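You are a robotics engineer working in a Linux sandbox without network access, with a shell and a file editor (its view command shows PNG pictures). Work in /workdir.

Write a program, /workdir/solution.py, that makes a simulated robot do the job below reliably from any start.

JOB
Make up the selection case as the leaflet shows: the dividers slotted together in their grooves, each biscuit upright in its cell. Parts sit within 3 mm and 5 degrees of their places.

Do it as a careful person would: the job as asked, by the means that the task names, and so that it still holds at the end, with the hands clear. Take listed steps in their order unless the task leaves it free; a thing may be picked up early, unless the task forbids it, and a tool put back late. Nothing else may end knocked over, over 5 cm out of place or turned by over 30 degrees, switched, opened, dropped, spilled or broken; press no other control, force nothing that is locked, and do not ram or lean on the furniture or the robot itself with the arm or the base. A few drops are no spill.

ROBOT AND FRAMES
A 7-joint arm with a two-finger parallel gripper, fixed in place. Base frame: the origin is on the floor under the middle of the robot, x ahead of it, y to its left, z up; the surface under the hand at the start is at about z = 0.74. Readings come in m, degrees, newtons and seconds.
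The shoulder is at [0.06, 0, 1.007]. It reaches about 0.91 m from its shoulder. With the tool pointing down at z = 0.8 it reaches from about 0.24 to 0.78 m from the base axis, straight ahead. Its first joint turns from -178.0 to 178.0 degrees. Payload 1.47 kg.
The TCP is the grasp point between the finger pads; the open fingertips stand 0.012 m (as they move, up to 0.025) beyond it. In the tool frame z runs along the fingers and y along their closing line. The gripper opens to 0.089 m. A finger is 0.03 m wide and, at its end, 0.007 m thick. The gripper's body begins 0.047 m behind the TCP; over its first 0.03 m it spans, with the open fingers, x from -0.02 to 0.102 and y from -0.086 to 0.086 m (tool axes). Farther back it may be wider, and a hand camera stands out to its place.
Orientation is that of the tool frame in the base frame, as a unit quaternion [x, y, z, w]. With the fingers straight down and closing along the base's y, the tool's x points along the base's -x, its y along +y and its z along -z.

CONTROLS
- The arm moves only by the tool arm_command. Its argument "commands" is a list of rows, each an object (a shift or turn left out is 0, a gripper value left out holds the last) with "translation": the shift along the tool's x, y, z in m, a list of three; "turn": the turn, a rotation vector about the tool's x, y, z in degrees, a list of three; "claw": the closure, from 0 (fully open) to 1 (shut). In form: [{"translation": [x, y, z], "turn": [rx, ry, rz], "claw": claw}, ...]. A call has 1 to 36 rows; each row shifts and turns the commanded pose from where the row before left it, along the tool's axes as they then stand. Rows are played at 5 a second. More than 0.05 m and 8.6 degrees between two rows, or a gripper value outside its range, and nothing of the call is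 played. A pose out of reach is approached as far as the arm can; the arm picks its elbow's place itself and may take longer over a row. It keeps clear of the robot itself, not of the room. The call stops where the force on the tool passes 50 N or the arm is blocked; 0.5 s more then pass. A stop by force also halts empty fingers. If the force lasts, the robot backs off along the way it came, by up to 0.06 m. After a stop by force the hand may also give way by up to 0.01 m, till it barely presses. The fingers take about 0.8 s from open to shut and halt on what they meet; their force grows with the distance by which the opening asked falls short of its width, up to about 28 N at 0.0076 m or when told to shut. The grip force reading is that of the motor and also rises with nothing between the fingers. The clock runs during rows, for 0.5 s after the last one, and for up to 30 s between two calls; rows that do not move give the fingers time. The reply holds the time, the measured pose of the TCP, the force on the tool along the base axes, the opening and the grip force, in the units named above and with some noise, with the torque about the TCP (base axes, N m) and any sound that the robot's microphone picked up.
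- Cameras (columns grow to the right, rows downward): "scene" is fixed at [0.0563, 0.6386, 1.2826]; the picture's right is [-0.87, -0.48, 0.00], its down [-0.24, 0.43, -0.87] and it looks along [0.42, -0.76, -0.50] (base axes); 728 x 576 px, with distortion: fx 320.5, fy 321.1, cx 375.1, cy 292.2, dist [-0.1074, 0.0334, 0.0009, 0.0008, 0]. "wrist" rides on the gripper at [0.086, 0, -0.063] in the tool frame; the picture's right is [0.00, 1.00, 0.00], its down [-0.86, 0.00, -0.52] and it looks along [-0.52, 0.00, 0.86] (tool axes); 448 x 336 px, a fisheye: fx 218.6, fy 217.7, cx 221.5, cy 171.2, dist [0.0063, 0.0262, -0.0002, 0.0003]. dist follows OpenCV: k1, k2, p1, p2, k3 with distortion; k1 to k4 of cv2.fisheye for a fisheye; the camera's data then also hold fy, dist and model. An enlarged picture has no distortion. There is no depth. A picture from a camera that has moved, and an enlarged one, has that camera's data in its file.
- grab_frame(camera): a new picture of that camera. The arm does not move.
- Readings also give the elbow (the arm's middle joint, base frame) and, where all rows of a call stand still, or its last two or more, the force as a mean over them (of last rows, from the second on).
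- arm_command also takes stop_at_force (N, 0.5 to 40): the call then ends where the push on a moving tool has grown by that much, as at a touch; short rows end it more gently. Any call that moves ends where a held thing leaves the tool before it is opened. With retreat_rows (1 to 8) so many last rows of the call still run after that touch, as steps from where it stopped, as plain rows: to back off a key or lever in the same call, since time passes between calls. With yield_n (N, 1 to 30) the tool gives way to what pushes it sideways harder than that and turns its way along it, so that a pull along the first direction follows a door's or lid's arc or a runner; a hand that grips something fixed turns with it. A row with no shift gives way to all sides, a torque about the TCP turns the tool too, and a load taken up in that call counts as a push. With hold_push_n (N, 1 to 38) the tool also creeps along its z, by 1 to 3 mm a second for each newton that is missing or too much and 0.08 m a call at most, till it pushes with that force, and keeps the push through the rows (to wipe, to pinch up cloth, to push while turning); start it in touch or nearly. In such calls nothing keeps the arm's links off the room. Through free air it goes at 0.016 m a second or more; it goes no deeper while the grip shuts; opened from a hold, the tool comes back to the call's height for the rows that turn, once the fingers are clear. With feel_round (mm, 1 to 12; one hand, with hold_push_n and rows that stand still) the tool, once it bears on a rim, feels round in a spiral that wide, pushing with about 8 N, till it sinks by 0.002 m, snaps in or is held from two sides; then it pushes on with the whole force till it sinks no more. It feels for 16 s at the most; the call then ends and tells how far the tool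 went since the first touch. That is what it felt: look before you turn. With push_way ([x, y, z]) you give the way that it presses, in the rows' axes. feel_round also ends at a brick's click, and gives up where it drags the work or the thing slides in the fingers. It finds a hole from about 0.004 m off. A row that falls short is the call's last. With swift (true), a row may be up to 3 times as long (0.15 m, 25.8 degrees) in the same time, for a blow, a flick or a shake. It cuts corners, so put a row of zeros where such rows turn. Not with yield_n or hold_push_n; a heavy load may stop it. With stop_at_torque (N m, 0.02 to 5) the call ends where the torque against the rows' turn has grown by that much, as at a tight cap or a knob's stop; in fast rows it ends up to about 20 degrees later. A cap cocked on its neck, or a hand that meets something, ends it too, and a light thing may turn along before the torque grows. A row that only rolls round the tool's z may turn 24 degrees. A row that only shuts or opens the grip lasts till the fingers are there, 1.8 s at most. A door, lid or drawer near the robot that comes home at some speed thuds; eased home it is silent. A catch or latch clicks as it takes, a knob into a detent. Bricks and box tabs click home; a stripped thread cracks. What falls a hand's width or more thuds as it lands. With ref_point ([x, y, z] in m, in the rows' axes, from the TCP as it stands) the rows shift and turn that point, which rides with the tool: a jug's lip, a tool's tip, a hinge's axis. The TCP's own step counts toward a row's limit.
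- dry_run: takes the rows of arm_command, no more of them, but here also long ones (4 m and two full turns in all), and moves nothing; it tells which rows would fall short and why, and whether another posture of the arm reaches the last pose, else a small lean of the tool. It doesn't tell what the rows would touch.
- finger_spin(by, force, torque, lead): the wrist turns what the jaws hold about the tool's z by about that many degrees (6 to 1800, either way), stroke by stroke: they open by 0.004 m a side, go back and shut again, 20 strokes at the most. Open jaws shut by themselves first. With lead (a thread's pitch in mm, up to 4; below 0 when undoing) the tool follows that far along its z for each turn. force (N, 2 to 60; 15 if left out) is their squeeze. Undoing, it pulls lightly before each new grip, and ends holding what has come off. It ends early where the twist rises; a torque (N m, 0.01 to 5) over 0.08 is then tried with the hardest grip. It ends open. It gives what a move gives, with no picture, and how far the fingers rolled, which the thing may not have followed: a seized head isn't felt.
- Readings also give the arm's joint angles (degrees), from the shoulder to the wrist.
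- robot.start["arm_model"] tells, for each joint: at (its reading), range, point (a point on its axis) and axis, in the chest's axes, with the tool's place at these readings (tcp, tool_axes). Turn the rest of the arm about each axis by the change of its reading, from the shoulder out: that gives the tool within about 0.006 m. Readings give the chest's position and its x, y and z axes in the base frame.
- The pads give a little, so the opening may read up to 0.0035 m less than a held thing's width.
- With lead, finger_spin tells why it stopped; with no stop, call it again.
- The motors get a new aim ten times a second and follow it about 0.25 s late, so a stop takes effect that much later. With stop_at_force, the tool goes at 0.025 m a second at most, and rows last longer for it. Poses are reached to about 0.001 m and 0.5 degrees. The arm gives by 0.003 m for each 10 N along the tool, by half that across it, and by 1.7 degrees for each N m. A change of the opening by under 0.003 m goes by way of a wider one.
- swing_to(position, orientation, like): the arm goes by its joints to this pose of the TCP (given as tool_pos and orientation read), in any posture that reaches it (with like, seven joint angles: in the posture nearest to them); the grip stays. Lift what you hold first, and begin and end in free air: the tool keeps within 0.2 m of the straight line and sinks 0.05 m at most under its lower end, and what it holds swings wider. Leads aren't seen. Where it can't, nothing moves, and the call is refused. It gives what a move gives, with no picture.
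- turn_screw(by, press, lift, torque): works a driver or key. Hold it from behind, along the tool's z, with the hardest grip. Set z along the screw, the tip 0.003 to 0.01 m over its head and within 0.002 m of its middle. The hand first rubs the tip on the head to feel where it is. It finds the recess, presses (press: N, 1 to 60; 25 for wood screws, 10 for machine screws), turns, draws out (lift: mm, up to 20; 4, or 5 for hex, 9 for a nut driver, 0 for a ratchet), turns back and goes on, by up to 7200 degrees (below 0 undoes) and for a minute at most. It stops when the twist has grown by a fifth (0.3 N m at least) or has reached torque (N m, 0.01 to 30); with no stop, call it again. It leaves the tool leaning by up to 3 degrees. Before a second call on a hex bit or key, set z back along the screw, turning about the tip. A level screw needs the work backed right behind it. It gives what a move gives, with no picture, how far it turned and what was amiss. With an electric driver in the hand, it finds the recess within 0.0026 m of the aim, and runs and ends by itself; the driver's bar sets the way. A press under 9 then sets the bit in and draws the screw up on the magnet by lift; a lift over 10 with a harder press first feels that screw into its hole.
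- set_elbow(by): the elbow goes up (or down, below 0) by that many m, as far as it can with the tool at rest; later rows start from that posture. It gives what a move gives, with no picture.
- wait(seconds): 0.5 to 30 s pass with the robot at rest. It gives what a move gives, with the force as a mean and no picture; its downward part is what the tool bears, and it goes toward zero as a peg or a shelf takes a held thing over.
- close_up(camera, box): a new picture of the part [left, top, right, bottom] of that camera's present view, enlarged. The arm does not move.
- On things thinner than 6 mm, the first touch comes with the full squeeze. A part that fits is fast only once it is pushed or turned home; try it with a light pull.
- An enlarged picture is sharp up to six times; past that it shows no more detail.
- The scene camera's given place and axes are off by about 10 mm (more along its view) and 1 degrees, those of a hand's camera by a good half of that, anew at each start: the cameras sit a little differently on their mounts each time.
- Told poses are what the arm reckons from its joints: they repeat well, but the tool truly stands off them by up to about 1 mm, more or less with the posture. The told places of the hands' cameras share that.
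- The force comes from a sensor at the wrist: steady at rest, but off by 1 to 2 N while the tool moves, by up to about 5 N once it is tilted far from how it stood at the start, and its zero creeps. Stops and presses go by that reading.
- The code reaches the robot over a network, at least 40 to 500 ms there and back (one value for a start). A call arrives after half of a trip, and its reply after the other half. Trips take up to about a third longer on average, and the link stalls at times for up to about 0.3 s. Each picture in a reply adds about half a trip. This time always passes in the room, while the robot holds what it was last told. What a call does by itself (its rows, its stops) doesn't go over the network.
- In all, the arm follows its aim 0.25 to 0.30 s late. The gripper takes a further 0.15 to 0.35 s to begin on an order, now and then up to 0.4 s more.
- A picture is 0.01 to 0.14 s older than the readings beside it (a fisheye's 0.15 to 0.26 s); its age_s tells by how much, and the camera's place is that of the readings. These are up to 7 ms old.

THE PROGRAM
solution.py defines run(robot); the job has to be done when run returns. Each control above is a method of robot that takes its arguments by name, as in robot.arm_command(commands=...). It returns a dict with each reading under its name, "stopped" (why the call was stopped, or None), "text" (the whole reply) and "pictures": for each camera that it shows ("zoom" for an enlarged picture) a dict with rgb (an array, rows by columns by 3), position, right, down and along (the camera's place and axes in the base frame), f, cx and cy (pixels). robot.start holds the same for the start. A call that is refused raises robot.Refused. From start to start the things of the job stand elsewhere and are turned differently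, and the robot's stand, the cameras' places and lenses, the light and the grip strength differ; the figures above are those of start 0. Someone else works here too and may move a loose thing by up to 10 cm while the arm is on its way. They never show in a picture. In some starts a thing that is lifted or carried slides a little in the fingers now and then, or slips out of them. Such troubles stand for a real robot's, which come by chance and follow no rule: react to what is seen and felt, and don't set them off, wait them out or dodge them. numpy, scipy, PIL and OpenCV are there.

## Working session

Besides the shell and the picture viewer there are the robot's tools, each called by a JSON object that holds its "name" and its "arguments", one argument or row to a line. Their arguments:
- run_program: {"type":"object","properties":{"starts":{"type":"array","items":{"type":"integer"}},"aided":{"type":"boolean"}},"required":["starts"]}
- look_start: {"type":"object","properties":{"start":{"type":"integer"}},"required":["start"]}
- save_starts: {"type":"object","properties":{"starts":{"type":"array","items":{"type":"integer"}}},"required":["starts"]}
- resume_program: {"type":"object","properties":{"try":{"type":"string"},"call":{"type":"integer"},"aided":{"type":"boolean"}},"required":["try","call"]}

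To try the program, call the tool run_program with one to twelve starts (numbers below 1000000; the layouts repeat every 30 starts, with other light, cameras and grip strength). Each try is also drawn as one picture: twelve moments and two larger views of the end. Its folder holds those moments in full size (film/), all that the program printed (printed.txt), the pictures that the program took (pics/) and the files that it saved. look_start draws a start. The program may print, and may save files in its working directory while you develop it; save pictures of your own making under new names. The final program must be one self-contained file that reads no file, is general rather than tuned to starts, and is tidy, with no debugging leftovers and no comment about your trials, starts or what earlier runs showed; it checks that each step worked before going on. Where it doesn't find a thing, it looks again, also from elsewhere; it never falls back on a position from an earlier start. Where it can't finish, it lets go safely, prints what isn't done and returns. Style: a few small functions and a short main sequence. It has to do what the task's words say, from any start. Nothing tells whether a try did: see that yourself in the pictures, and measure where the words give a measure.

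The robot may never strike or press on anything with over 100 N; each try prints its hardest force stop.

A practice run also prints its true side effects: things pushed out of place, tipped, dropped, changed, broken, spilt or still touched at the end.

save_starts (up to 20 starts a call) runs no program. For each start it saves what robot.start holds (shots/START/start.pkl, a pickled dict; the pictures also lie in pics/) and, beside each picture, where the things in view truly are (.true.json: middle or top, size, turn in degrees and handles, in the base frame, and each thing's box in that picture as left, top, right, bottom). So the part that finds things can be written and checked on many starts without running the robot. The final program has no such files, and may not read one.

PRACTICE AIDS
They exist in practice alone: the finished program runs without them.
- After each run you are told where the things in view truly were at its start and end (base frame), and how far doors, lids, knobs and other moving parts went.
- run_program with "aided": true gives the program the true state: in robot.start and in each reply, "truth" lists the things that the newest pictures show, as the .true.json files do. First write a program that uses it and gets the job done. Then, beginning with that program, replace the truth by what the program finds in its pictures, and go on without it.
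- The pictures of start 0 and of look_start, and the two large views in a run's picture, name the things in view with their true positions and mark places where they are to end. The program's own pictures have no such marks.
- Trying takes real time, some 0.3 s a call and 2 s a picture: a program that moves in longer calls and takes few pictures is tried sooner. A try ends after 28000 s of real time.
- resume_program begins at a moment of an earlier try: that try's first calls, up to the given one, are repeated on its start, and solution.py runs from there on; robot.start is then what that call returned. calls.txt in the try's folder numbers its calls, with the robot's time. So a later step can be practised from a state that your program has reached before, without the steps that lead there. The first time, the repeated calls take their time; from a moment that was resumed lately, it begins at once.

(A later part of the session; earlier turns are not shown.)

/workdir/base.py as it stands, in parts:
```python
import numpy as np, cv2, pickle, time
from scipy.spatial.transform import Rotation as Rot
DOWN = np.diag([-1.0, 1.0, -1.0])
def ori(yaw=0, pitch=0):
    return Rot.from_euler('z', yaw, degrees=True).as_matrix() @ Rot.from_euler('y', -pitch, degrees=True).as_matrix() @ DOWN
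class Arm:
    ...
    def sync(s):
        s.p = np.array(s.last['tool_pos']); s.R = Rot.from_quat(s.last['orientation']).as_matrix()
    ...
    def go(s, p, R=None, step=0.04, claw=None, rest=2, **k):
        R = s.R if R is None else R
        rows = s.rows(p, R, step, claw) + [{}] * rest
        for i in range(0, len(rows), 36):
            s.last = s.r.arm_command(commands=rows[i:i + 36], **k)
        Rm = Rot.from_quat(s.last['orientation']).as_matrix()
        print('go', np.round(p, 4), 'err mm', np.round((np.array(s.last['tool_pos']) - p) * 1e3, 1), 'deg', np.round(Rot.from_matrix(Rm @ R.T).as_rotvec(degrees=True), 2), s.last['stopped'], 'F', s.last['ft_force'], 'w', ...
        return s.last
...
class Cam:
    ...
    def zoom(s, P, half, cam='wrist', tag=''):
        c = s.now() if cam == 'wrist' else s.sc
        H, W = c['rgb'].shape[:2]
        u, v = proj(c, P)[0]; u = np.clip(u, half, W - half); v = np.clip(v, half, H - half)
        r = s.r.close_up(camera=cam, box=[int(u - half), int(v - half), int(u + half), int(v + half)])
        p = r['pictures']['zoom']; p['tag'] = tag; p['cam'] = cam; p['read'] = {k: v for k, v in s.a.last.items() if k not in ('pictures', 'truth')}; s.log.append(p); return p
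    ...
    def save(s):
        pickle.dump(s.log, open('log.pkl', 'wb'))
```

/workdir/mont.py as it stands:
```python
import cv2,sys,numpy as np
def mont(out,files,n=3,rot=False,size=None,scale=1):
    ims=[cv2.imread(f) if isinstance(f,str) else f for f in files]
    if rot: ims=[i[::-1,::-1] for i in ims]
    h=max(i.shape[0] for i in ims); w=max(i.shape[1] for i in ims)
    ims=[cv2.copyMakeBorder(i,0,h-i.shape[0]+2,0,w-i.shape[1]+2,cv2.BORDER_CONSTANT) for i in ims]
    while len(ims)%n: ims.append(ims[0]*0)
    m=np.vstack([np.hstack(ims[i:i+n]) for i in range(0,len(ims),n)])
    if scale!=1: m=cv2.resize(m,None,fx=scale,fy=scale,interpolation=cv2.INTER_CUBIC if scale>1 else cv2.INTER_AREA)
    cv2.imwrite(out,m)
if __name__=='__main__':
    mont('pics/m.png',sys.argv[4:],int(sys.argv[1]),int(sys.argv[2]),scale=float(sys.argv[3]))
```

```bash
cd /workdir; cut -c1-250 runs/004_start4/printed.txt | head -24; ls runs/004_start4/pics/*.png | tr '\n' ' '; python3 mont.py 4 1 1 $(ls runs/004_start4/pics/*.png | tail -n +3 | head -16)
```

```text
time_s: 2.5
tool_pos: [0.5002, 0.0849, 0.9796]
orientation: [0.0, 1.0, 0.0, 0.0]
ft_force: [-0.3, 0.4, -0.4]
torque: [-0.08, -0.04, 0.01]
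gripper_width: 0.0888
grasp_force: 0.2
joint angles: [15.0, -4.4, -4.0, 119.8, -0.3, 64.7, -168.8]
elbow: [0.09, 0.0042, 1.3029]
chest position: [0.0, 0.0, 1.0069]
chest axes: [[1.0, 0.0, 0.0], [0.0, 1.0, 0.0], [0.0, 0.0, 1.0]]
go [0.613 0.085 0.9  ] err mm [-0.2 -0.4 -0.3] deg [ 0.   -0.11  0.  ] None F [0.0, 0.0, -0.3] w 0.0888 0.1 [12.6, 20.5, -4.4, 101.7, 1.8, 57.9, -172.5] t 4.4 []
go [0.673 0.085 0.83 ] err mm [-0.7 -0.4  0.5] deg [ 0.   -0.11  0.  ] None F [-0.5, -0.2, -0.6] w 0.0888 0.0 [10.5, 36.8, -3.4, 88.4, 2.5, 54.9, -173.6] t 6.5 []
go [0.573 0.115 0.81 ] err mm [-0.7 -0.6  0. ] deg [ 0.   -0.11  0.  ] None F [-0.5, 0.0, 0.1] w 0.0888 0.0 [14.2, 22.5, -1.7, 115.1, 0.9, 42.3, -168.0] t 8.9 []
go [0.497 0.289 0.82 ] err mm [-0.1  0.6  0.3] deg [ 0. -0.  0.] None F [-1.7, -0.2, -0.6] w 0.0888 0.0 [38.0, 15.0, -9.4, 139.6, -31.2, -5.1, -148.7] t 11.6 []
go [0.62   0.2561 0.82  ] err mm [-73.   19.4   1. ] deg [-0.0e+00  1.0e-02 -5.4e+01] None F [-1.0, -0.5, -1.0] w 0.0888 0.0 [-50.4, 80.9, 84.1, 120.9, -87.4, 50.3, -175.5] t 14.8 []
go [0.6269 0.364  0.87  ] err mm [ 10.9 -30.7   0.5] deg [ -0.18   0.2  -54.01] None F [-0.3, 0.0, 0.1] w 0.0888 0.1 [-4.4, 68.7, 75.0, 63.0, -64.2, 87.2, -101.0] t 18.6 []
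go [0.6269 0.364  0.93  ] err mm [ 11.1 -30.3   0.5] deg [-3.00e-02  1.10e-01 -5.39e+01] None F [-0.2, -0.1, -0.3] w 0.0888 0.1 [-1.4, 65.7, 77.9, 55.9, -63.2, 94.2, -103.2] t 20.5 []
go [ 0.4957 -0.1571  0.857 ] err mm [-356.1  289.8    1. ] deg [ -0.23   0.07 -53.82] None F [0.8, 0.4, -0.5] w 0.0888 0.0 [-56.9, 45.7, 126.9, 160.3, -32.5, 88.0, 15.8] t 24.4 []
go [ 0.4957 -0.1571  0.812 ] err mm [-356.   289.4    0.9] deg [ 5.000e-02  8.000e-02 -5.387e+01] None F [0.4, 0.5, -0.2] w 0.0888 0.1 [-54.3, 38.2, 119.2, 163.6, -36.4, 76.6, 15.3] t 25.8 []
go [ 0.4957 -0.1571  0.872 ] err mm [-356.   289.8    0.9] deg [ 1.600e-01  5.000e-02 -5.385e+01] None F [-0.1, 0.2, -0.5] w 0.0888 0.0 [-57.7, 47.7, 129.5, 159.2, -31.1, 91.1, 16.0] t 27.5 []
go [ 0.5547 -0.2271  0.857 ] err mm [-428.1  306.7    6.7] deg [ 2.700e-01  1.000e-02 -5.383e+01] None F [0.4, 0.4, -0.4] w 0.0888 0.0 [-67.8, 60.6, 135.3, 168.8, -32.4, 97.3, 16.6] t 28.6 []
go [ 0.5547 -0.2271  0.812 ] err mm [-428.1  306.2    7. ] deg [ 1.600e-01  5.000e-02 -5.385e+01] None F [0.5, 0.7, -0.4] w 0.0888 0.2 [-76.7, 46.6, 138.0, 173.7, -32.5, 80.8, 9.3] t 30.4 []
go [ 0.5547 -0.2271  0.872 ] err mm [-428.5  306.4    6.5] deg [ 1.600e-01  5.000e-02 -5.385e+01] None F [0.7, 0.6, -0.6] w 0.0888 0.0 [-76.8, 56.2, 146.3, 168.1, -25.4, 95.8, 9.0] t 32.1 []
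runs/004_start4/pics/000_scene.png runs/004_start4/pics/000_wrist.png runs/004_start4/pics/003_wrist.png runs/004_start4/pics/004_zoom.png runs/004_start4/pics/007_wrist.png runs/004_start4/pics/008_zoom.png runs/004_start4/pics/009_zoom.png runs/004_start4/pics/010_zoom.png runs/004_start4/pics/012_wrist.png runs/004_start4/pics/013_zoom.png runs/004_start4/pics/016_wrist.png runs/004_start4/pics/017_zoom.png runs/004_start4/pics/018_zoom.png runs/004_start4/pics/019_zoom.png runs/004_start4/pics/020_zoom.png runs/004_start4/pics/022_wrist.png runs/004_start4/pics/023_zoom.png runs/004_start4/pics/026_wrist.png runs/004_start4/pics/027_zoom.png runs/004_start4/pics/032_zoom.png runs/004_start4/pics/037_zoom.png runs/004_start4/pics/041_zoom.png runs/004_start4/pics/046_zoom.png runs/004_start4/pics/051_zoom.png 
```

View /workdir/pics/m.png

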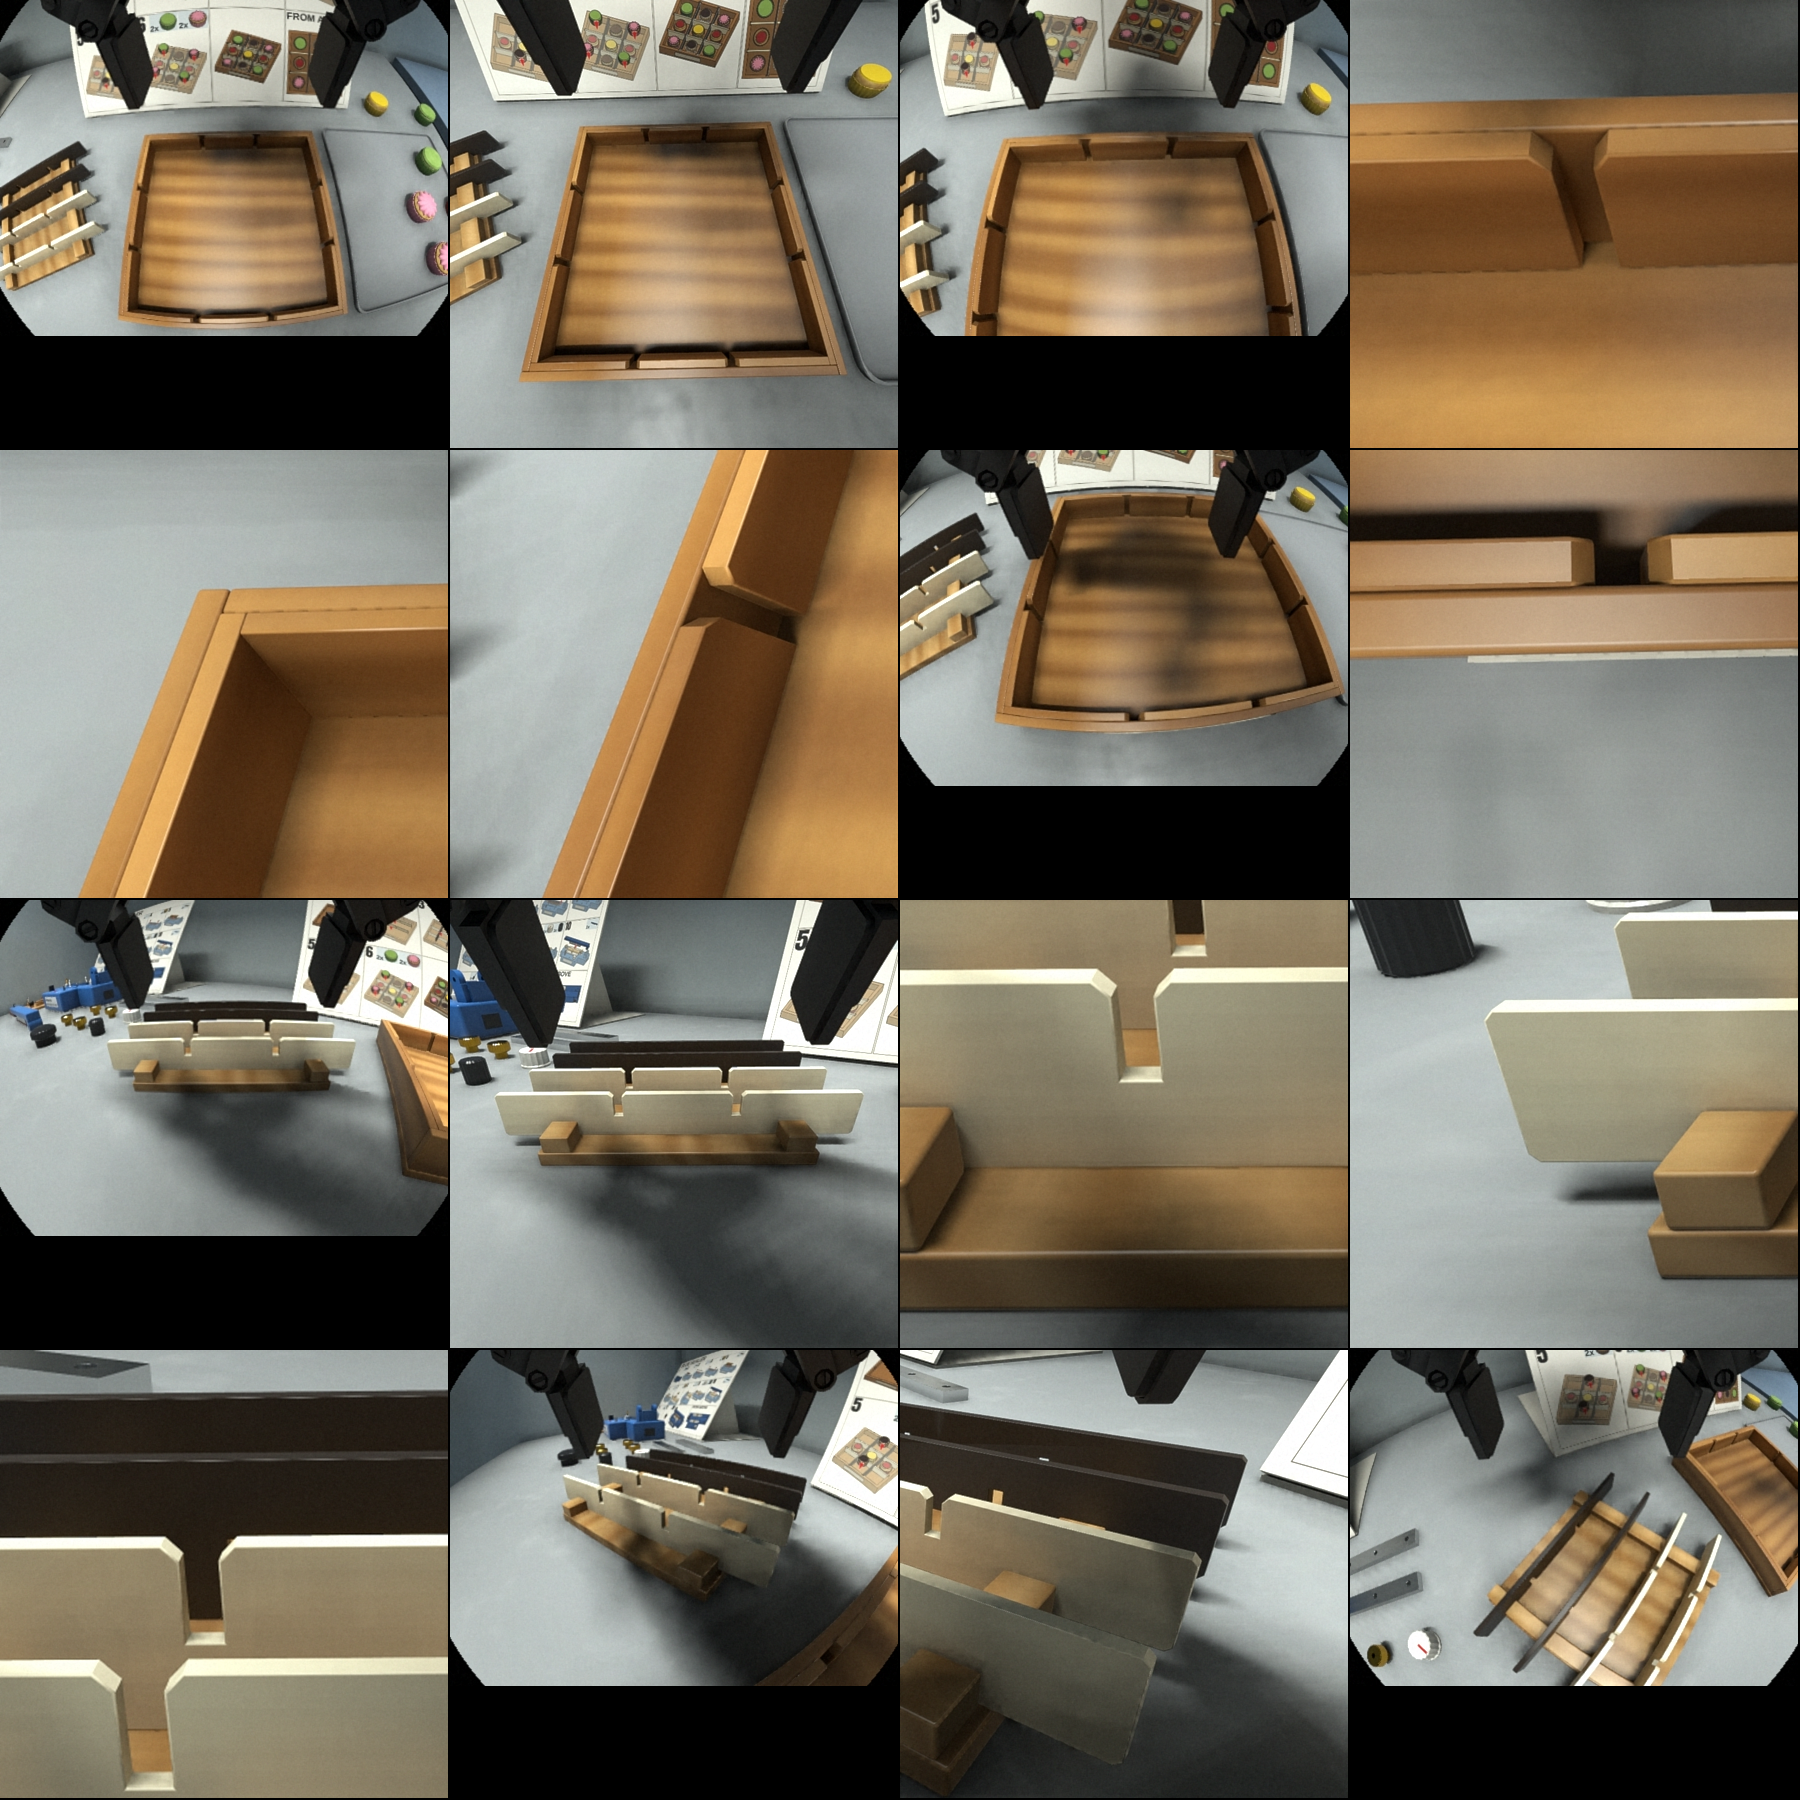

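```bash
cd /workdir; python3 - <<'E'
s=open('base.py').read()
s=s.replace("        R = s.R if R is None else R\n","        R = s.R if R is None else R\n        if np.linalg.norm(s.p - s.last['tool_pos']) > 0.004: s.sync()\n")
s=s.replace("s.last['time_s'], list(s.last['pictures']))","s.last['time_s'])").replace("import numpy as np, cv2, pickle, time","import numpy as np, cv2, pickle, time\nnp.set_printoptions(suppress=True, linewidth=200)")
open('base.py','w').write(s)
E
cat base.py > solution.py; cat >> solution.py <<'E'
def run(robot):
    a = Arm(robot); c = Cam(robot, a)
    def claw(v, n=1):
        a.last = r = robot.arm_command(commands=[{'claw': v}] + [{}] * (n - 1)); print('claw', round(v, 4), r['gripper_width'], r['grasp_force'], r['ft_force'], r['tool_pos'], r['time_s'], r['stopped']); return r
    q = Rot.from_matrix(ori(90)).as_quat().tolist()
    a.last = robot.swing_to(position=[0.45, -0.1, 0.98], orientation=q, like=[-10, 0, 0, 100, 0, 70, 80]); a.sync()
    print(a.last['joint angles'])
    for v in (0.1, 0.2, 0.3, 0.4, 0.5, 0.6, 0.7, 0.8, 0.9, 1.0): claw(v)
    c.zoom(a.p + [0, 0, -0.01], 60)
    for v in (0.9, 0.7, 0.5, 0.49, 0.48): claw(v)
    c.zoom(a.p + [0, 0, -0.01], 75)
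    c.zoom(a.p + [0, 0, 0.05], 60, 'scene')
    claw(0.0)
    print(robot.dry_run(commands=[{'translation': [0, -0.2, 0]}, {'translation': [0, -0.3, 0]}]))
    print(robot.dry_run(commands=[{'translation': [0, -0.2, 0]}, {'turn': [0, 0, 150]}]))
    print(robot.dry_run(commands=[{'translation': [0, -0.2, 0]}]))
    for B, yaw in (([0.511, -0.17, 0.757], 10), ([0.57, -0.24, 0.757], 30), ([0.649, -0.211, 0.757], 70), ([0.764, -0.16, 0.754], 20), ([0.4, -0.012, 0.754], 70)):
        B = np.array(B); n = ori(yaw) @ [-1, 0, 0]
        a.go(B - 0.02 * n + [0, 0, 0.12], ori(yaw, 45))
        a.go(B + 0.02 * n + [0, 0, 0.06], ori(yaw, 45)); c.zoom(B, 50)
        a.go(a.p + [0, 0, 0.06])
    a.go(B + [0, 0, 0.1], ori(90), claw=0.3)
    a.go(B + [0, 0, 0.021], step=0.02); c.zoom(B, 70)
    for w in (0.050, 0.046, 0.042, 0.038, 0.034, 0.030, 0.0):
        claw(1 - w / 0.089, 3)
    c.zoom(B, 70)
    r = a.go(B + [0, 0, 0.1]); print(r['text']); c.zoom(a.p, 40, 'scene')
    r = a.go(B + [0, 0, 0.015], step=0.005, stop_at_force=3); print(r['text'])
    a.sync()
    for i in range(3): claw(1.0, 3)
    a.go(a.p + [0, 0, -0.002])
    for i in range(3): claw(1.0, 3)
    a.go(a.p + [0, 0, 0.002])
    claw(0.3); c.zoom(B, 70)
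    a.go(B + [0, 0, 0.1], claw=1.0)
    a.go([0.46, 0.085, 0.85]); a.go([0.46, 0.085, 0.775])
    r = a.go([0.46, 0.085, 0.76], step=0.001, stop_at_force=2); print(r['text']); a.sync()
    a.go([0.46, 0.085, 0.78])
    for x in (0.47, 0.474, 0.478, 0.482): a.go([x, 0.085, 0.78], step=0.002)
    a.go([0.46, 0.085, 0.78]); a.go([0.46, 0.085, 0.9])
    c.save()
E
```

```text
(no output)
```

{"name": "run_program", "arguments": {
  "starts": [4]
}}

```text
start 4: the program ran to its end; ended at 108 s after 78 calls; force stops 0; side effects: none; picture: runs/005_start4/film.png
truly, at the start (base frame, m): selection case middle [0.583, 0.085, 0.755], turned -89.0 degrees; cream divider middle [0.523, 0.304, 0.76], turned -60.0 degrees; cream divider middle [0.558, 0.324, 0.76], turned -60.0 degrees; black divider middle [0.593, 0.344, 0.76], turned -60.0 degrees; black divider middle [0.627, 0.364, 0.76], turned -60.0 degrees; iced gem middle [0.581, -0.158, 0.757], turned 78.0 degrees; chocolate cup middle [0.349, -0.233, 0.754], turned 18.0 degrees; pistachio macaron middle [0.649, -0.211, 0.757], turned 101.0 degrees; jam drop middle [0.57, -0.24, 0.757], turned 124.0 degrees; lemon round middle [0.764, -0.16, 0.754], turned 139.0 degrees; jam drop middle [0.383, 0.074, 0.754], turned 130.0 degrees; pistachio macaron middle [0.753, -0.279, 0.754], turned -117.0 degrees; chocolate cup middle [0.4, -0.012, 0.754], turned 108.0 degrees; iced gem middle [0.511, -0.17, 0.757], turned -15.0 degrees; baking tray middle [0.593, -0.152, 0.744], turned -90.0 degrees; selection leaflet middle [0.846, 0.111, 0.873], turned -89.0 degrees
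truly, at the end (base frame, m): selection case middle [0.596, 0.085, 0.755], turned -89.0 degrees; cream divider middle [0.523, 0.304, 0.76], turned -60.0 degrees; cream divider middle [0.558, 0.324, 0.76], turned -60.0 degrees; black divider middle [0.593, 0.344, 0.76], turned -60.0 degrees; black divider middle [0.627, 0.364, 0.76], turned -60.0 degrees; iced gem middle [0.581, -0.158, 0.757], turned 78.0 degrees; chocolate cup middle [0.349, -0.233, 0.754], turned 18.0 degrees; jam drop middle [0.57, -0.24, 0.757], turned 124.0 degrees; lemon round middle [0.764, -0.16, 0.754], turned 139.0 degrees; jam drop middle [0.383, 0.074, 0.754], turned 130.0 degrees; chocolate cup middle [0.402, -0.012, 0.754], turned 107.0 degrees; iced gem middle [0.511, -0.17, 0.757], turned -15.0 degrees; baking tray middle [0.593, -0.152, 0.744], turned -90.0 degrees; divider rack middle [0.575, 0.334, 0.748], turned -60.0 degrees; selection leaflet middle [0.846, 0.111, 0.873], turned -89.0 degrees
0.2, 0.0, -0.2] [0.4014, -0.0117, 0.7752] 88.2 None
go [ 0.4   -0.012  0.854] err mm [-0.3  0.1 -0.1] deg [ 0.08 -0.08  0.  ] None F [0.0, -0.3, -0.6] w 0.0 21.9 [-17.1, -15.0, 15.5, 152.6, 5.9, 42.0, 83.8] t 89.8
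go [0.46  0.085 0.85 ] err mm [ 0.   0.6 -0.2] deg [ 0.08  0.08 -0.  ] None F [-0.2, -0.8, 0.0] w 0.0 21.9 [-12.5, -1.1, 24.6, 139.4, 0.6, 41.6, 101.9] t 91.5
go [0.46  0.085 0.775] err mm [-0.4  0.2 -0.1] deg [ 0.08  0.08 -0.  ] None F [-0.1, -0.2, -0.1] w 0.0 22.1 [-11.3, 10.8, 22.4, 141.7, -8.6, 28.5, 108.7] t 93.0
go [0.46  0.085 0.76 ] err mm [-0.2  0.6  4.2] deg [ 0.08 -0.08  0.  ] stopped in row 14: the force on the tool changed by as much as was asked; the commanded pose now lies on the row's line, as far along as the tool got F [0.0, 0.1, -0.2] w 0.0 22.5 [-10.6, 12.7, 21.5, 141.7, -10.4, 26.8, 110.0] t 96.4
time_s: 96.4
tool_pos: [0.4598, 0.0856, 0.7642]
orientation: [-0.705, 0.709, -0.001, 0.001]
ft_force: [0.0, 0.1, -0.2]
torque: [-0.01, 0.0, 0.0]
gripper_width: 0.0
grasp_force: 22.5
joint angles: [-10.6, 12.7, 21.5, 141.7, -10.4, 26.8, 110.0]
elbow: [0.1739, -0.002, 1.2818]
joints allow a turn about the tool's z of: [70.0, -320.0]
chest position: [0.0, 0.0, 1.0069]
chest axes: [[1.0, 0.0, 0.0], [0.0, 1.0, 0.0], [0.0, 0.0, 1.0]]
stopped in row 14: the force on the tool changed by as much as was asked; the commanded pose now lies on the row's line, as far along as the tool got
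go [0.46  0.085 0.78 ] err mm [-0.5 -0.8 -0.2] deg [0. 0. 0.] None F [-0.1, -0.1, -0.4] w 0.0 22.1 [-11.4, 9.9, 22.5, 141.8, -7.8, 29.3, 107.9] t 97.7
go [0.47  0.085 0.78 ] err mm [ 0.  -0.5 -0.5] deg [0.   0.16 0.16] None F [-1.8, 0.3, -0.2] w 0.0 22.3 [-11.1, 11.5, 22.0, 139.6, -8.6, 30.0, 108.2] t 99.7
go [0.474 0.085 0.78 ] err mm [-0.1  0.2  0. ] deg [0.   0.16 0.16] None F [-1.3, -0.2, -0.5] w 0.0 22.4 [-10.9, 12.0, 21.8, 138.8, -8.9, 30.3, 108.4] t 101.4
go [0.478 0.085 0.78 ] err mm [-0.6 -0.4  0. ] deg [0.   0.16 0.16] None F [-2.2, -0.4, 0.0] w 0.0 21.4 [-10.9, 12.6, 21.6, 138.0, -9.1, 30.6, 108.3] t 103.1
go [0.482 0.085 0.78 ] err mm [ 0.2 -0.5 -0.3] deg [0. 0. 0.] None F [-1.1, -0.3, -0.1] w 0.0 21.9 [-10.7, 13.2, 21.4, 137.1, -9.4, 30.8, 108.5] t 104.7
go [0.46  0.085 0.78 ] err mm [-0.3 -0.8 -0.7] deg [0. 0. 0.] None F [-0.2, -0.2, -0.4] w 0.0 22.1 [-11.0, 9.9, 22.1, 141.7, -7.7, 29.3, 107.8] t 106.0
go [0.46  0.085 0.9  ] err mm [-0.1  0.3 -0.6] deg [0. 0. 0.] None F [-0.7, 0.0, 0.0] w 0.0 22.3 [-11.4, -7.1, 23.0, 135.9, 3.5, 50.6, 99.6] t 107.7
```

```bash
cd /workdir; R=$(ls -d runs/*/ | tail -1); cut -c1-420 $R/printed.txt | grep -v -e ^chest -e ^elbow | head -90; python3 mont.py 4 1 1 $(ls $R/pics/*.png | tail -n +3 | head -16)
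```

```text
[-19.6, -13.3, 4.8, 128.8, 1.3, 64.5, 74.4]
claw 0.1 0.0799 0.1 [-0.1, -0.3, -0.8] [0.4495, -0.0998, 0.9797] 6.4 None
claw 0.2 0.0707 0.2 [0.0, -0.4, -0.5] [0.4495, -0.0998, 0.9798] 7.6 None
claw 0.3 0.0621 0.1 [-0.2, -0.3, -0.4] [0.4495, -0.0998, 0.9798] 8.9 None
claw 0.4 0.0529 0.1 [-0.3, -0.3, -0.4] [0.4495, -0.0997, 0.9798] 10.2 None
claw 0.5 0.0448 0.1 [-0.6, -0.4, -0.3] [0.4495, -0.0997, 0.9797] 11.7 None
claw 0.6 0.0359 0.1 [-0.3, 0.0, -0.3] [0.4495, -0.0998, 0.9798] 12.9 None
claw 0.7 0.0267 0.0 [-0.4, -0.1, -0.1] [0.4495, -0.0998, 0.9798] 14.2 None
claw 0.8 0.0181 0.0 [-0.4, 0.0, -0.2] [0.4495, -0.0998, 0.9798] 15.5 None
claw 0.9 0.0081 0.0 [-0.6, -0.4, -0.4] [0.4495, -0.0998, 0.9798] 16.7 None
claw 1.0 0.0 22.8 [-0.7, 0.1, -0.2] [0.4495, -0.0998, 0.9798] 18.0 None
claw 0.9 0.0081 0.1 [-0.6, 0.2, -0.5] [0.4495, -0.0998, 0.9798] 19.5 None
claw 0.7 0.0267 0.1 [-0.6, 0.3, -0.3] [0.4495, -0.0998, 0.9797] 20.7 None
claw 0.5 0.0448 0.0 [-0.7, 0.0, -0.3] [0.4495, -0.0998, 0.9798] 22.0 None
claw 0.49 0.0448 0.0 [-0.5, 0.2, -0.2] [0.4495, -0.0997, 0.9798] 22.9 None
claw 0.48 0.0459 0.2 [-0.4, -0.4, -0.3] [0.4495, -0.0997, 0.9798] 24.4 None
claw 0.0 0.0888 0.1 [-0.6, -0.2, 0.1] [0.4495, -0.0998, 0.9798] 26.3 None
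{'stopped': None, 'text': 'would fall short: row 2 (row 2: the arm is stretched; short by 0.211 m and 0.0 degrees; no clear posture reaches the last pose from here)', 'would fall short': 'row 2 (row 2: the arm is stretched; short by 0.211 m and 0.0 degrees; no clear posture reaches the last pose from here)', 'pictures': {}}
{'stopped': None, 'text': 'would fall short: row 2 (row 2: joint 7 at its end (1 is at the shoulder); short by 0.0 m and 19.0 degrees; another posture of the arm reaches the last pose)', 'would fall short': 'row 2 (row 2: joint 7 at its end (1 is at the shoulder); short by 0.0 m and 19.0 degrees; another posture of the arm reaches the last pose)', 'pictures': {}}
{'stopped': None, 'text': 'every row is in reach', 'every row is in reach': '', 'pictures': {}}
go [ 0.4913 -0.1735  0.877 ] err mm [ 0.5 -0.5  0.8] deg [-0.28 -0.12 -0.31] None F [-1.5, 0.5, -0.9] w 0.0888 0.0 [-16.7, -3.4, -9.0, 145.6, 93.1, 23.6, 59.4] t 30.1
go [ 0.5307 -0.1665  0.817 ] err mm [ 0.7 -0.6  0.7] deg [-0.23  0.03 -0.16] None F [-1.6, 0.5, -1.7] w 0.0888 0.0 [-15.2, 12.0, -7.7, 136.8, 110.2, 25.1, 44.5] t 31.6
go [ 0.5307 -0.1665  0.877 ] err mm [ 0.8 -0.2  0.6] deg [-0.23  0.03 -0.16] None F [-2.0, -0.2, -1.2] w 0.0888 0.0 [-14.7, 2.3, -7.2, 139.2, 94.8, 22.0, 61.2] t 33.3
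go [ 0.5527 -0.25    0.877 ] err mm [ 0.8 -1.   0.8] deg [-0.08  0.08 -0.17] None F [-1.6, 0.0, -1.3] w 0.0888 0.2 [-25.0, 17.0, -15.2, 119.8, 69.0, 49.8, 60.8] t 34.9
go [ 0.5873 -0.23    0.817 ] err mm [ 0.5 -0.4  0.2] deg [-0.08  0.08 -0.17] None F [-1.7, 0.5, -0.9] w 0.0888 0.2 [-23.7, 26.8, -11.3, 116.0, 77.8, 45.2, 54.8] t 36.4
go [ 0.5873 -0.23    0.877 ] err mm [ 0.4 -0.8  0.8] deg [-0.08  0.08 -0.17] None F [-2.0, 0.4, -1.0] w 0.0888 0.1 [-22.4, 19.3, -13.2, 116.8, 70.4, 47.1, 63.6] t 38.1
go [ 0.6422 -0.2298  0.877 ] err mm [ 0.4 -0.9  0.2] deg [-0.37 -0.13 -0.18] None F [-1.7, -0.6, -0.9] w 0.0888 0.1 [-29.9, 46.0, -10.1, 72.4, 49.7, 83.5, 56.3] t 40.3
go [ 0.6558 -0.1922  0.817 ] err mm [ 0.6 -0.7  0.5] deg [-0.1  -0.07 -0.22] None F [-1.1, -0.4, -0.3] w 0.0888 0.0 [-26.6, 48.7, -8.3, 77.5, 52.1, 75.5, 53.6] t 41.8
go [ 0.6558 -0.1922  0.877 ] err mm [ 0.3 -0.8  0.5] deg [-0.06 -0.05 -0.31] None F [-1.8, -0.3, -0.6] w 0.0888 0.0 [-26.7, 43.6, -8.8, 76.7, 50.5, 79.7, 57.8] t 43.5
go [ 0.7452 -0.1668  0.874 ] err mm [ 0.2 -1.2  0. ] deg [ 0.03 -0.11 -0.18] None F [-1.8, -0.1, -1.5] w 0.0888 0.1 [-10.7, 35.6, -8.5, 94.9, 73.4, 30.7, 84.3] t 45.9
go [ 0.7828 -0.1532  0.814 ] err mm [ 0.4 -0.8  0.5] deg [-0.01 -0.12 -0.08] None F [-1.8, 0.2, -1.1] w 0.0888 0.0 [-10.5, 47.5, -5.9, 84.6, 76.4, 27.7, 82.7] t 47.4
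go [ 0.7828 -0.1532  0.874 ] err mm [ 0.7 -0.7  0.2] deg [-0.07 -0.13 -0.22] None F [-1.5, 0.4, -1.2] w 0.0888 0.2 [-8.5, 41.3, -9.1, 86.3, 70.0, 30.7, 90.7] t 49.1
go [ 0.3932 -0.0308  0.874 ] err mm [ 0.8 -0.  -0.3] deg [ 0.08 -0.13 -0.15] None F [-1.0, -0.2, -0.9] w 0.0888 0.1 [-19.5, -10.4, -10.9, 151.5, 50.6, 60.5, 45.4] t 52.4
go [0.4068 0.0068 0.814 ] err mm [ 0.4  0.2 -0.4] deg [ 0.1   0.02 -0.09] None F [-1.6, -0.4, -0.9] w 0.0888 0.0 [-14.3, 0.1, -6.9, 152.6, 64.6, 51.6, 35.9] t 53.8
go [0.4068 0.0068 0.874 ] err mm [ 1.6  0.4 -0.6] deg [-0.1  -0.07 -0.22] None F [-1.2, -0.7, -1.1] w 0.0888 0.0 [-15.2, -11.3, -7.2, 152.9, 55.7, 56.3, 48.1] t 55.5
go [ 0.4   -0.012  0.854] err mm [1.2 0.1 0. ] deg [-0.16 -0.32 -0.16] None F [-0.1, 0.0, -0.1] w 0.0621 0.2 [-17.2, -14.9, 15.7, 152.5, 5.8, 41.7, 83.9] t 58.0
go [ 0.4   -0.012  0.775] err mm [ 1.1  0.  -0.1] deg [-0.08 -0.08 -0.32] None F [-0.5, -0.3, 0.2] w 0.0621 0.1 [-18.6, -0.2, 16.7, 155.5, -0.1, 24.7, 88.4] t 59.8
claw 0.4382 0.05 0.1 [0.0, -0.6, -0.2] [0.4009, -0.012, 0.7748] 61.7 None
claw 0.4831 0.0459 0.0 [0.0, -0.3, -0.2] [0.4009, -0.012, 0.7748] 63.0 None
claw 0.5281 0.0421 0.0 [0.2, -0.2, 0.0] [0.4009, -0.012, 0.7748] 64.2 None
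claw 0.573 0.0405 4.1 [0.2, 0.1, 0.2] [0.401, -0.012, 0.7748] 66.1 None
claw 0.618 0.04 13.9 [-0.1, 0.1, 0.1] [0.4009, -0.012, 0.7749] 67.7 None
claw 0.6629 0.0389 24.3 [-0.1, 0.1, 0.2] [0.4009, -0.012, 0.7751] 69.2 None
claw 1.0 0.0389 24.5 [-0.1, 0.0, 0.3] [0.401, -0.012, 0.7751] 70.5 None
go [ 0.4   -0.012  0.854] err mm [0.6 0.7 0.1] deg [-0.08 -0.08 -0.32] None F [-0.2, 0.0, -0.5] w 0.0389 24.3 [-17.2, -14.9, 15.7, 152.4, 5.8, 42.0, 83.9] t 72.1
time_s: 72.1
tool_pos: [0.4006, -0.0113, 0.8541]
orientation: [-0.705, 0.709, -0.001, 0.0]
ft_force: [-0.2, 0.0, -0.5]
mean force: [-0.93, -0.21, 0.08]
torque: [-0.01, -0.02, 0.0]
gripper_width: 0.0389
grasp_force: 24.3
joint angles: [-17.2, -14.9, 15.7, 152.4, 5.8, 42.0, 83.9]
joints allow a turn about the tool's z of: [130.0, -270.0]
go [ 0.4   -0.012  0.769] err mm [ 1.5 -0.2  6.3] deg [-0.08 -0.08 -0.32] stopped in row 18: the force on the tool changed by as much as was asked; the commanded pose now lies on the row's line, as far along as the tool got F [-0.6, -0.1, 1.0] w 0.0389 24.3 [-18.5, -0.2, 16.6, 155.4, -0.2, 24.7, 88.5] t 76.5
time_s: 76.5
tool_pos: [0.4015, -0.0122, 0.7753]
orientation: [-0.705, 0.709, -0.001, 0.0]
ft_force: [-0.6, -0.1, 1.0]
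torque: [0.0, -0.05, 0.0]
gripper_width: 0.0389
grasp_force: 24.3
joint angles: [-18.5, -0.2, 16.6, 155.4, -0.2, 24.7, 88.5]
joints allow a turn about the tool's z of: [80.0, -260.0]
stopped in row 18: the force on the tool changed by as much as was asked; the commanded pose now lies on the row's line, as far along as the tool got
claw 1.0 0.0389 24.1 [-0.4, -0.2, 0.1] [0.4016, -0.0122, 0.7754] 77.8 None
claw 1.0 0.0389 24.3 [-0.4, 0.1, 0.2] [0.4016, -0.0122, 0.7754] 79.1 None
claw 1.0 0.0389 24.0 [-0.5, -0.1, 0.0] [0.4016, -0.0122, 0.7754] 80.3 None
go [ 0.4015 -0.0122  0.7733] err mm [0.4 0.  2. ] deg [0. 0. 0.] None F [-2.1, 0.2, 4.9] w 0.0389 24.0 [-18.5, -0.1, 16.6, 155.3, -0.2, 24.7, 88.5] t 81.6
claw 1.0 0.0389 24.3 [-1.7, 0.1, 4.5] [0.402, -0.0122, 0.7753] 82.9 None
claw 1.0 0.0389 24.1 [-1.2, 0.3, 4.3] [0.4023, -0.012, 0.7751] 84.2 None
claw 1.0 0.0389 24.2 [-1.2, 0.3, 4.3] [0.4024, -0.012, 0.7751] 85.4 None
go [ 0.4015 -0.0122  0.7753] err mm [-0.2  0.5 -0.1] deg [0. 0. 0.] None F [-0.3, -0.1, 0.0] w 0.0389 24.3 [-18.5, -0.3, 16.6, 155.4, -0.1, 24.7, 88.4] t 86.7
claw 0.3 0.0621 0.1 [-0.2, 0.0, -0.2] [0.4014, -0.0117, 0.7752] 88.2 None
go [ 0.4   -0.012  0.854] err mm [-0.3  0.1 -0.1] deg [ 0.08 -0.08  0.  ] None F [0.0, -0.3, -0.6] w 0.0 21.9 [-17.1, -15.0, 15.5, 152.6, 5.9, 42.0, 83.8] t 89.8
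go [0.46  0.085 0.85 ] err mm [ 0.   0.6 -0.2] deg [ 0.08  0.08 -0.  ] None F [-0.2, -0.8, 0.0] w 0.0 21.9 [-12.5, -1.1, 24.6, 139.4, 0.6, 41.6, 101.9] t 91.5
go [0.46  0.085 0.775] err mm [-0.4  0.2 -0.1] deg [ 0.08  0.08 -0.  ] None F [-0.1, -0.2, -0.1] w 0.0 22.1 [-11.3, 10.8, 22.4, 141.7, -8.6, 28.5, 108.7] t 93.0
go [0.46  0.085 0.76 ] err mm [-0.2  0.6  4.2] deg [ 0.08 -0.08  0.  ] stopped in row 14: the force on the tool changed by as much as was asked; the commanded pose now lies on the row's line, as far along as the tool got F [0.0, 0.1, -0.2] w 0.0 22.5 [-10.6, 12.7, 21.5, 141.7, -10.4, 26.8, 110.0] t 96.4
time_s: 96.4
tool_pos: [0.4598, 0.0856, 0.7642]
orientation: [-0.705, 0.709, -0.001, 0.001]
ft_force: [0.0, 0.1, -0.2]
torque: [-0.01, 0.0, 0.0]
gripper_width: 0.0
grasp_force: 22.5
joint angles: [-10.6, 12.7, 21.5, 141.7, -10.4, 26.8, 110.0]
joints allow a turn about the tool's z of: [70.0, -320.0]
stopped in row 14: the force on the tool changed by as much as was asked; the commanded pose now lies on the row's line, as far along as the tool got
go [0.46  0.085 0.78 ] err mm [-0.5 -0.8 -0.2] deg [0. 0. 0.] None F [-0.1, -0.1, -0.4] w 0.0 22.1 [-11.4, 9.9, 22.5, 141.8, -7.8, 29.3, 107.9] t 97.7
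```

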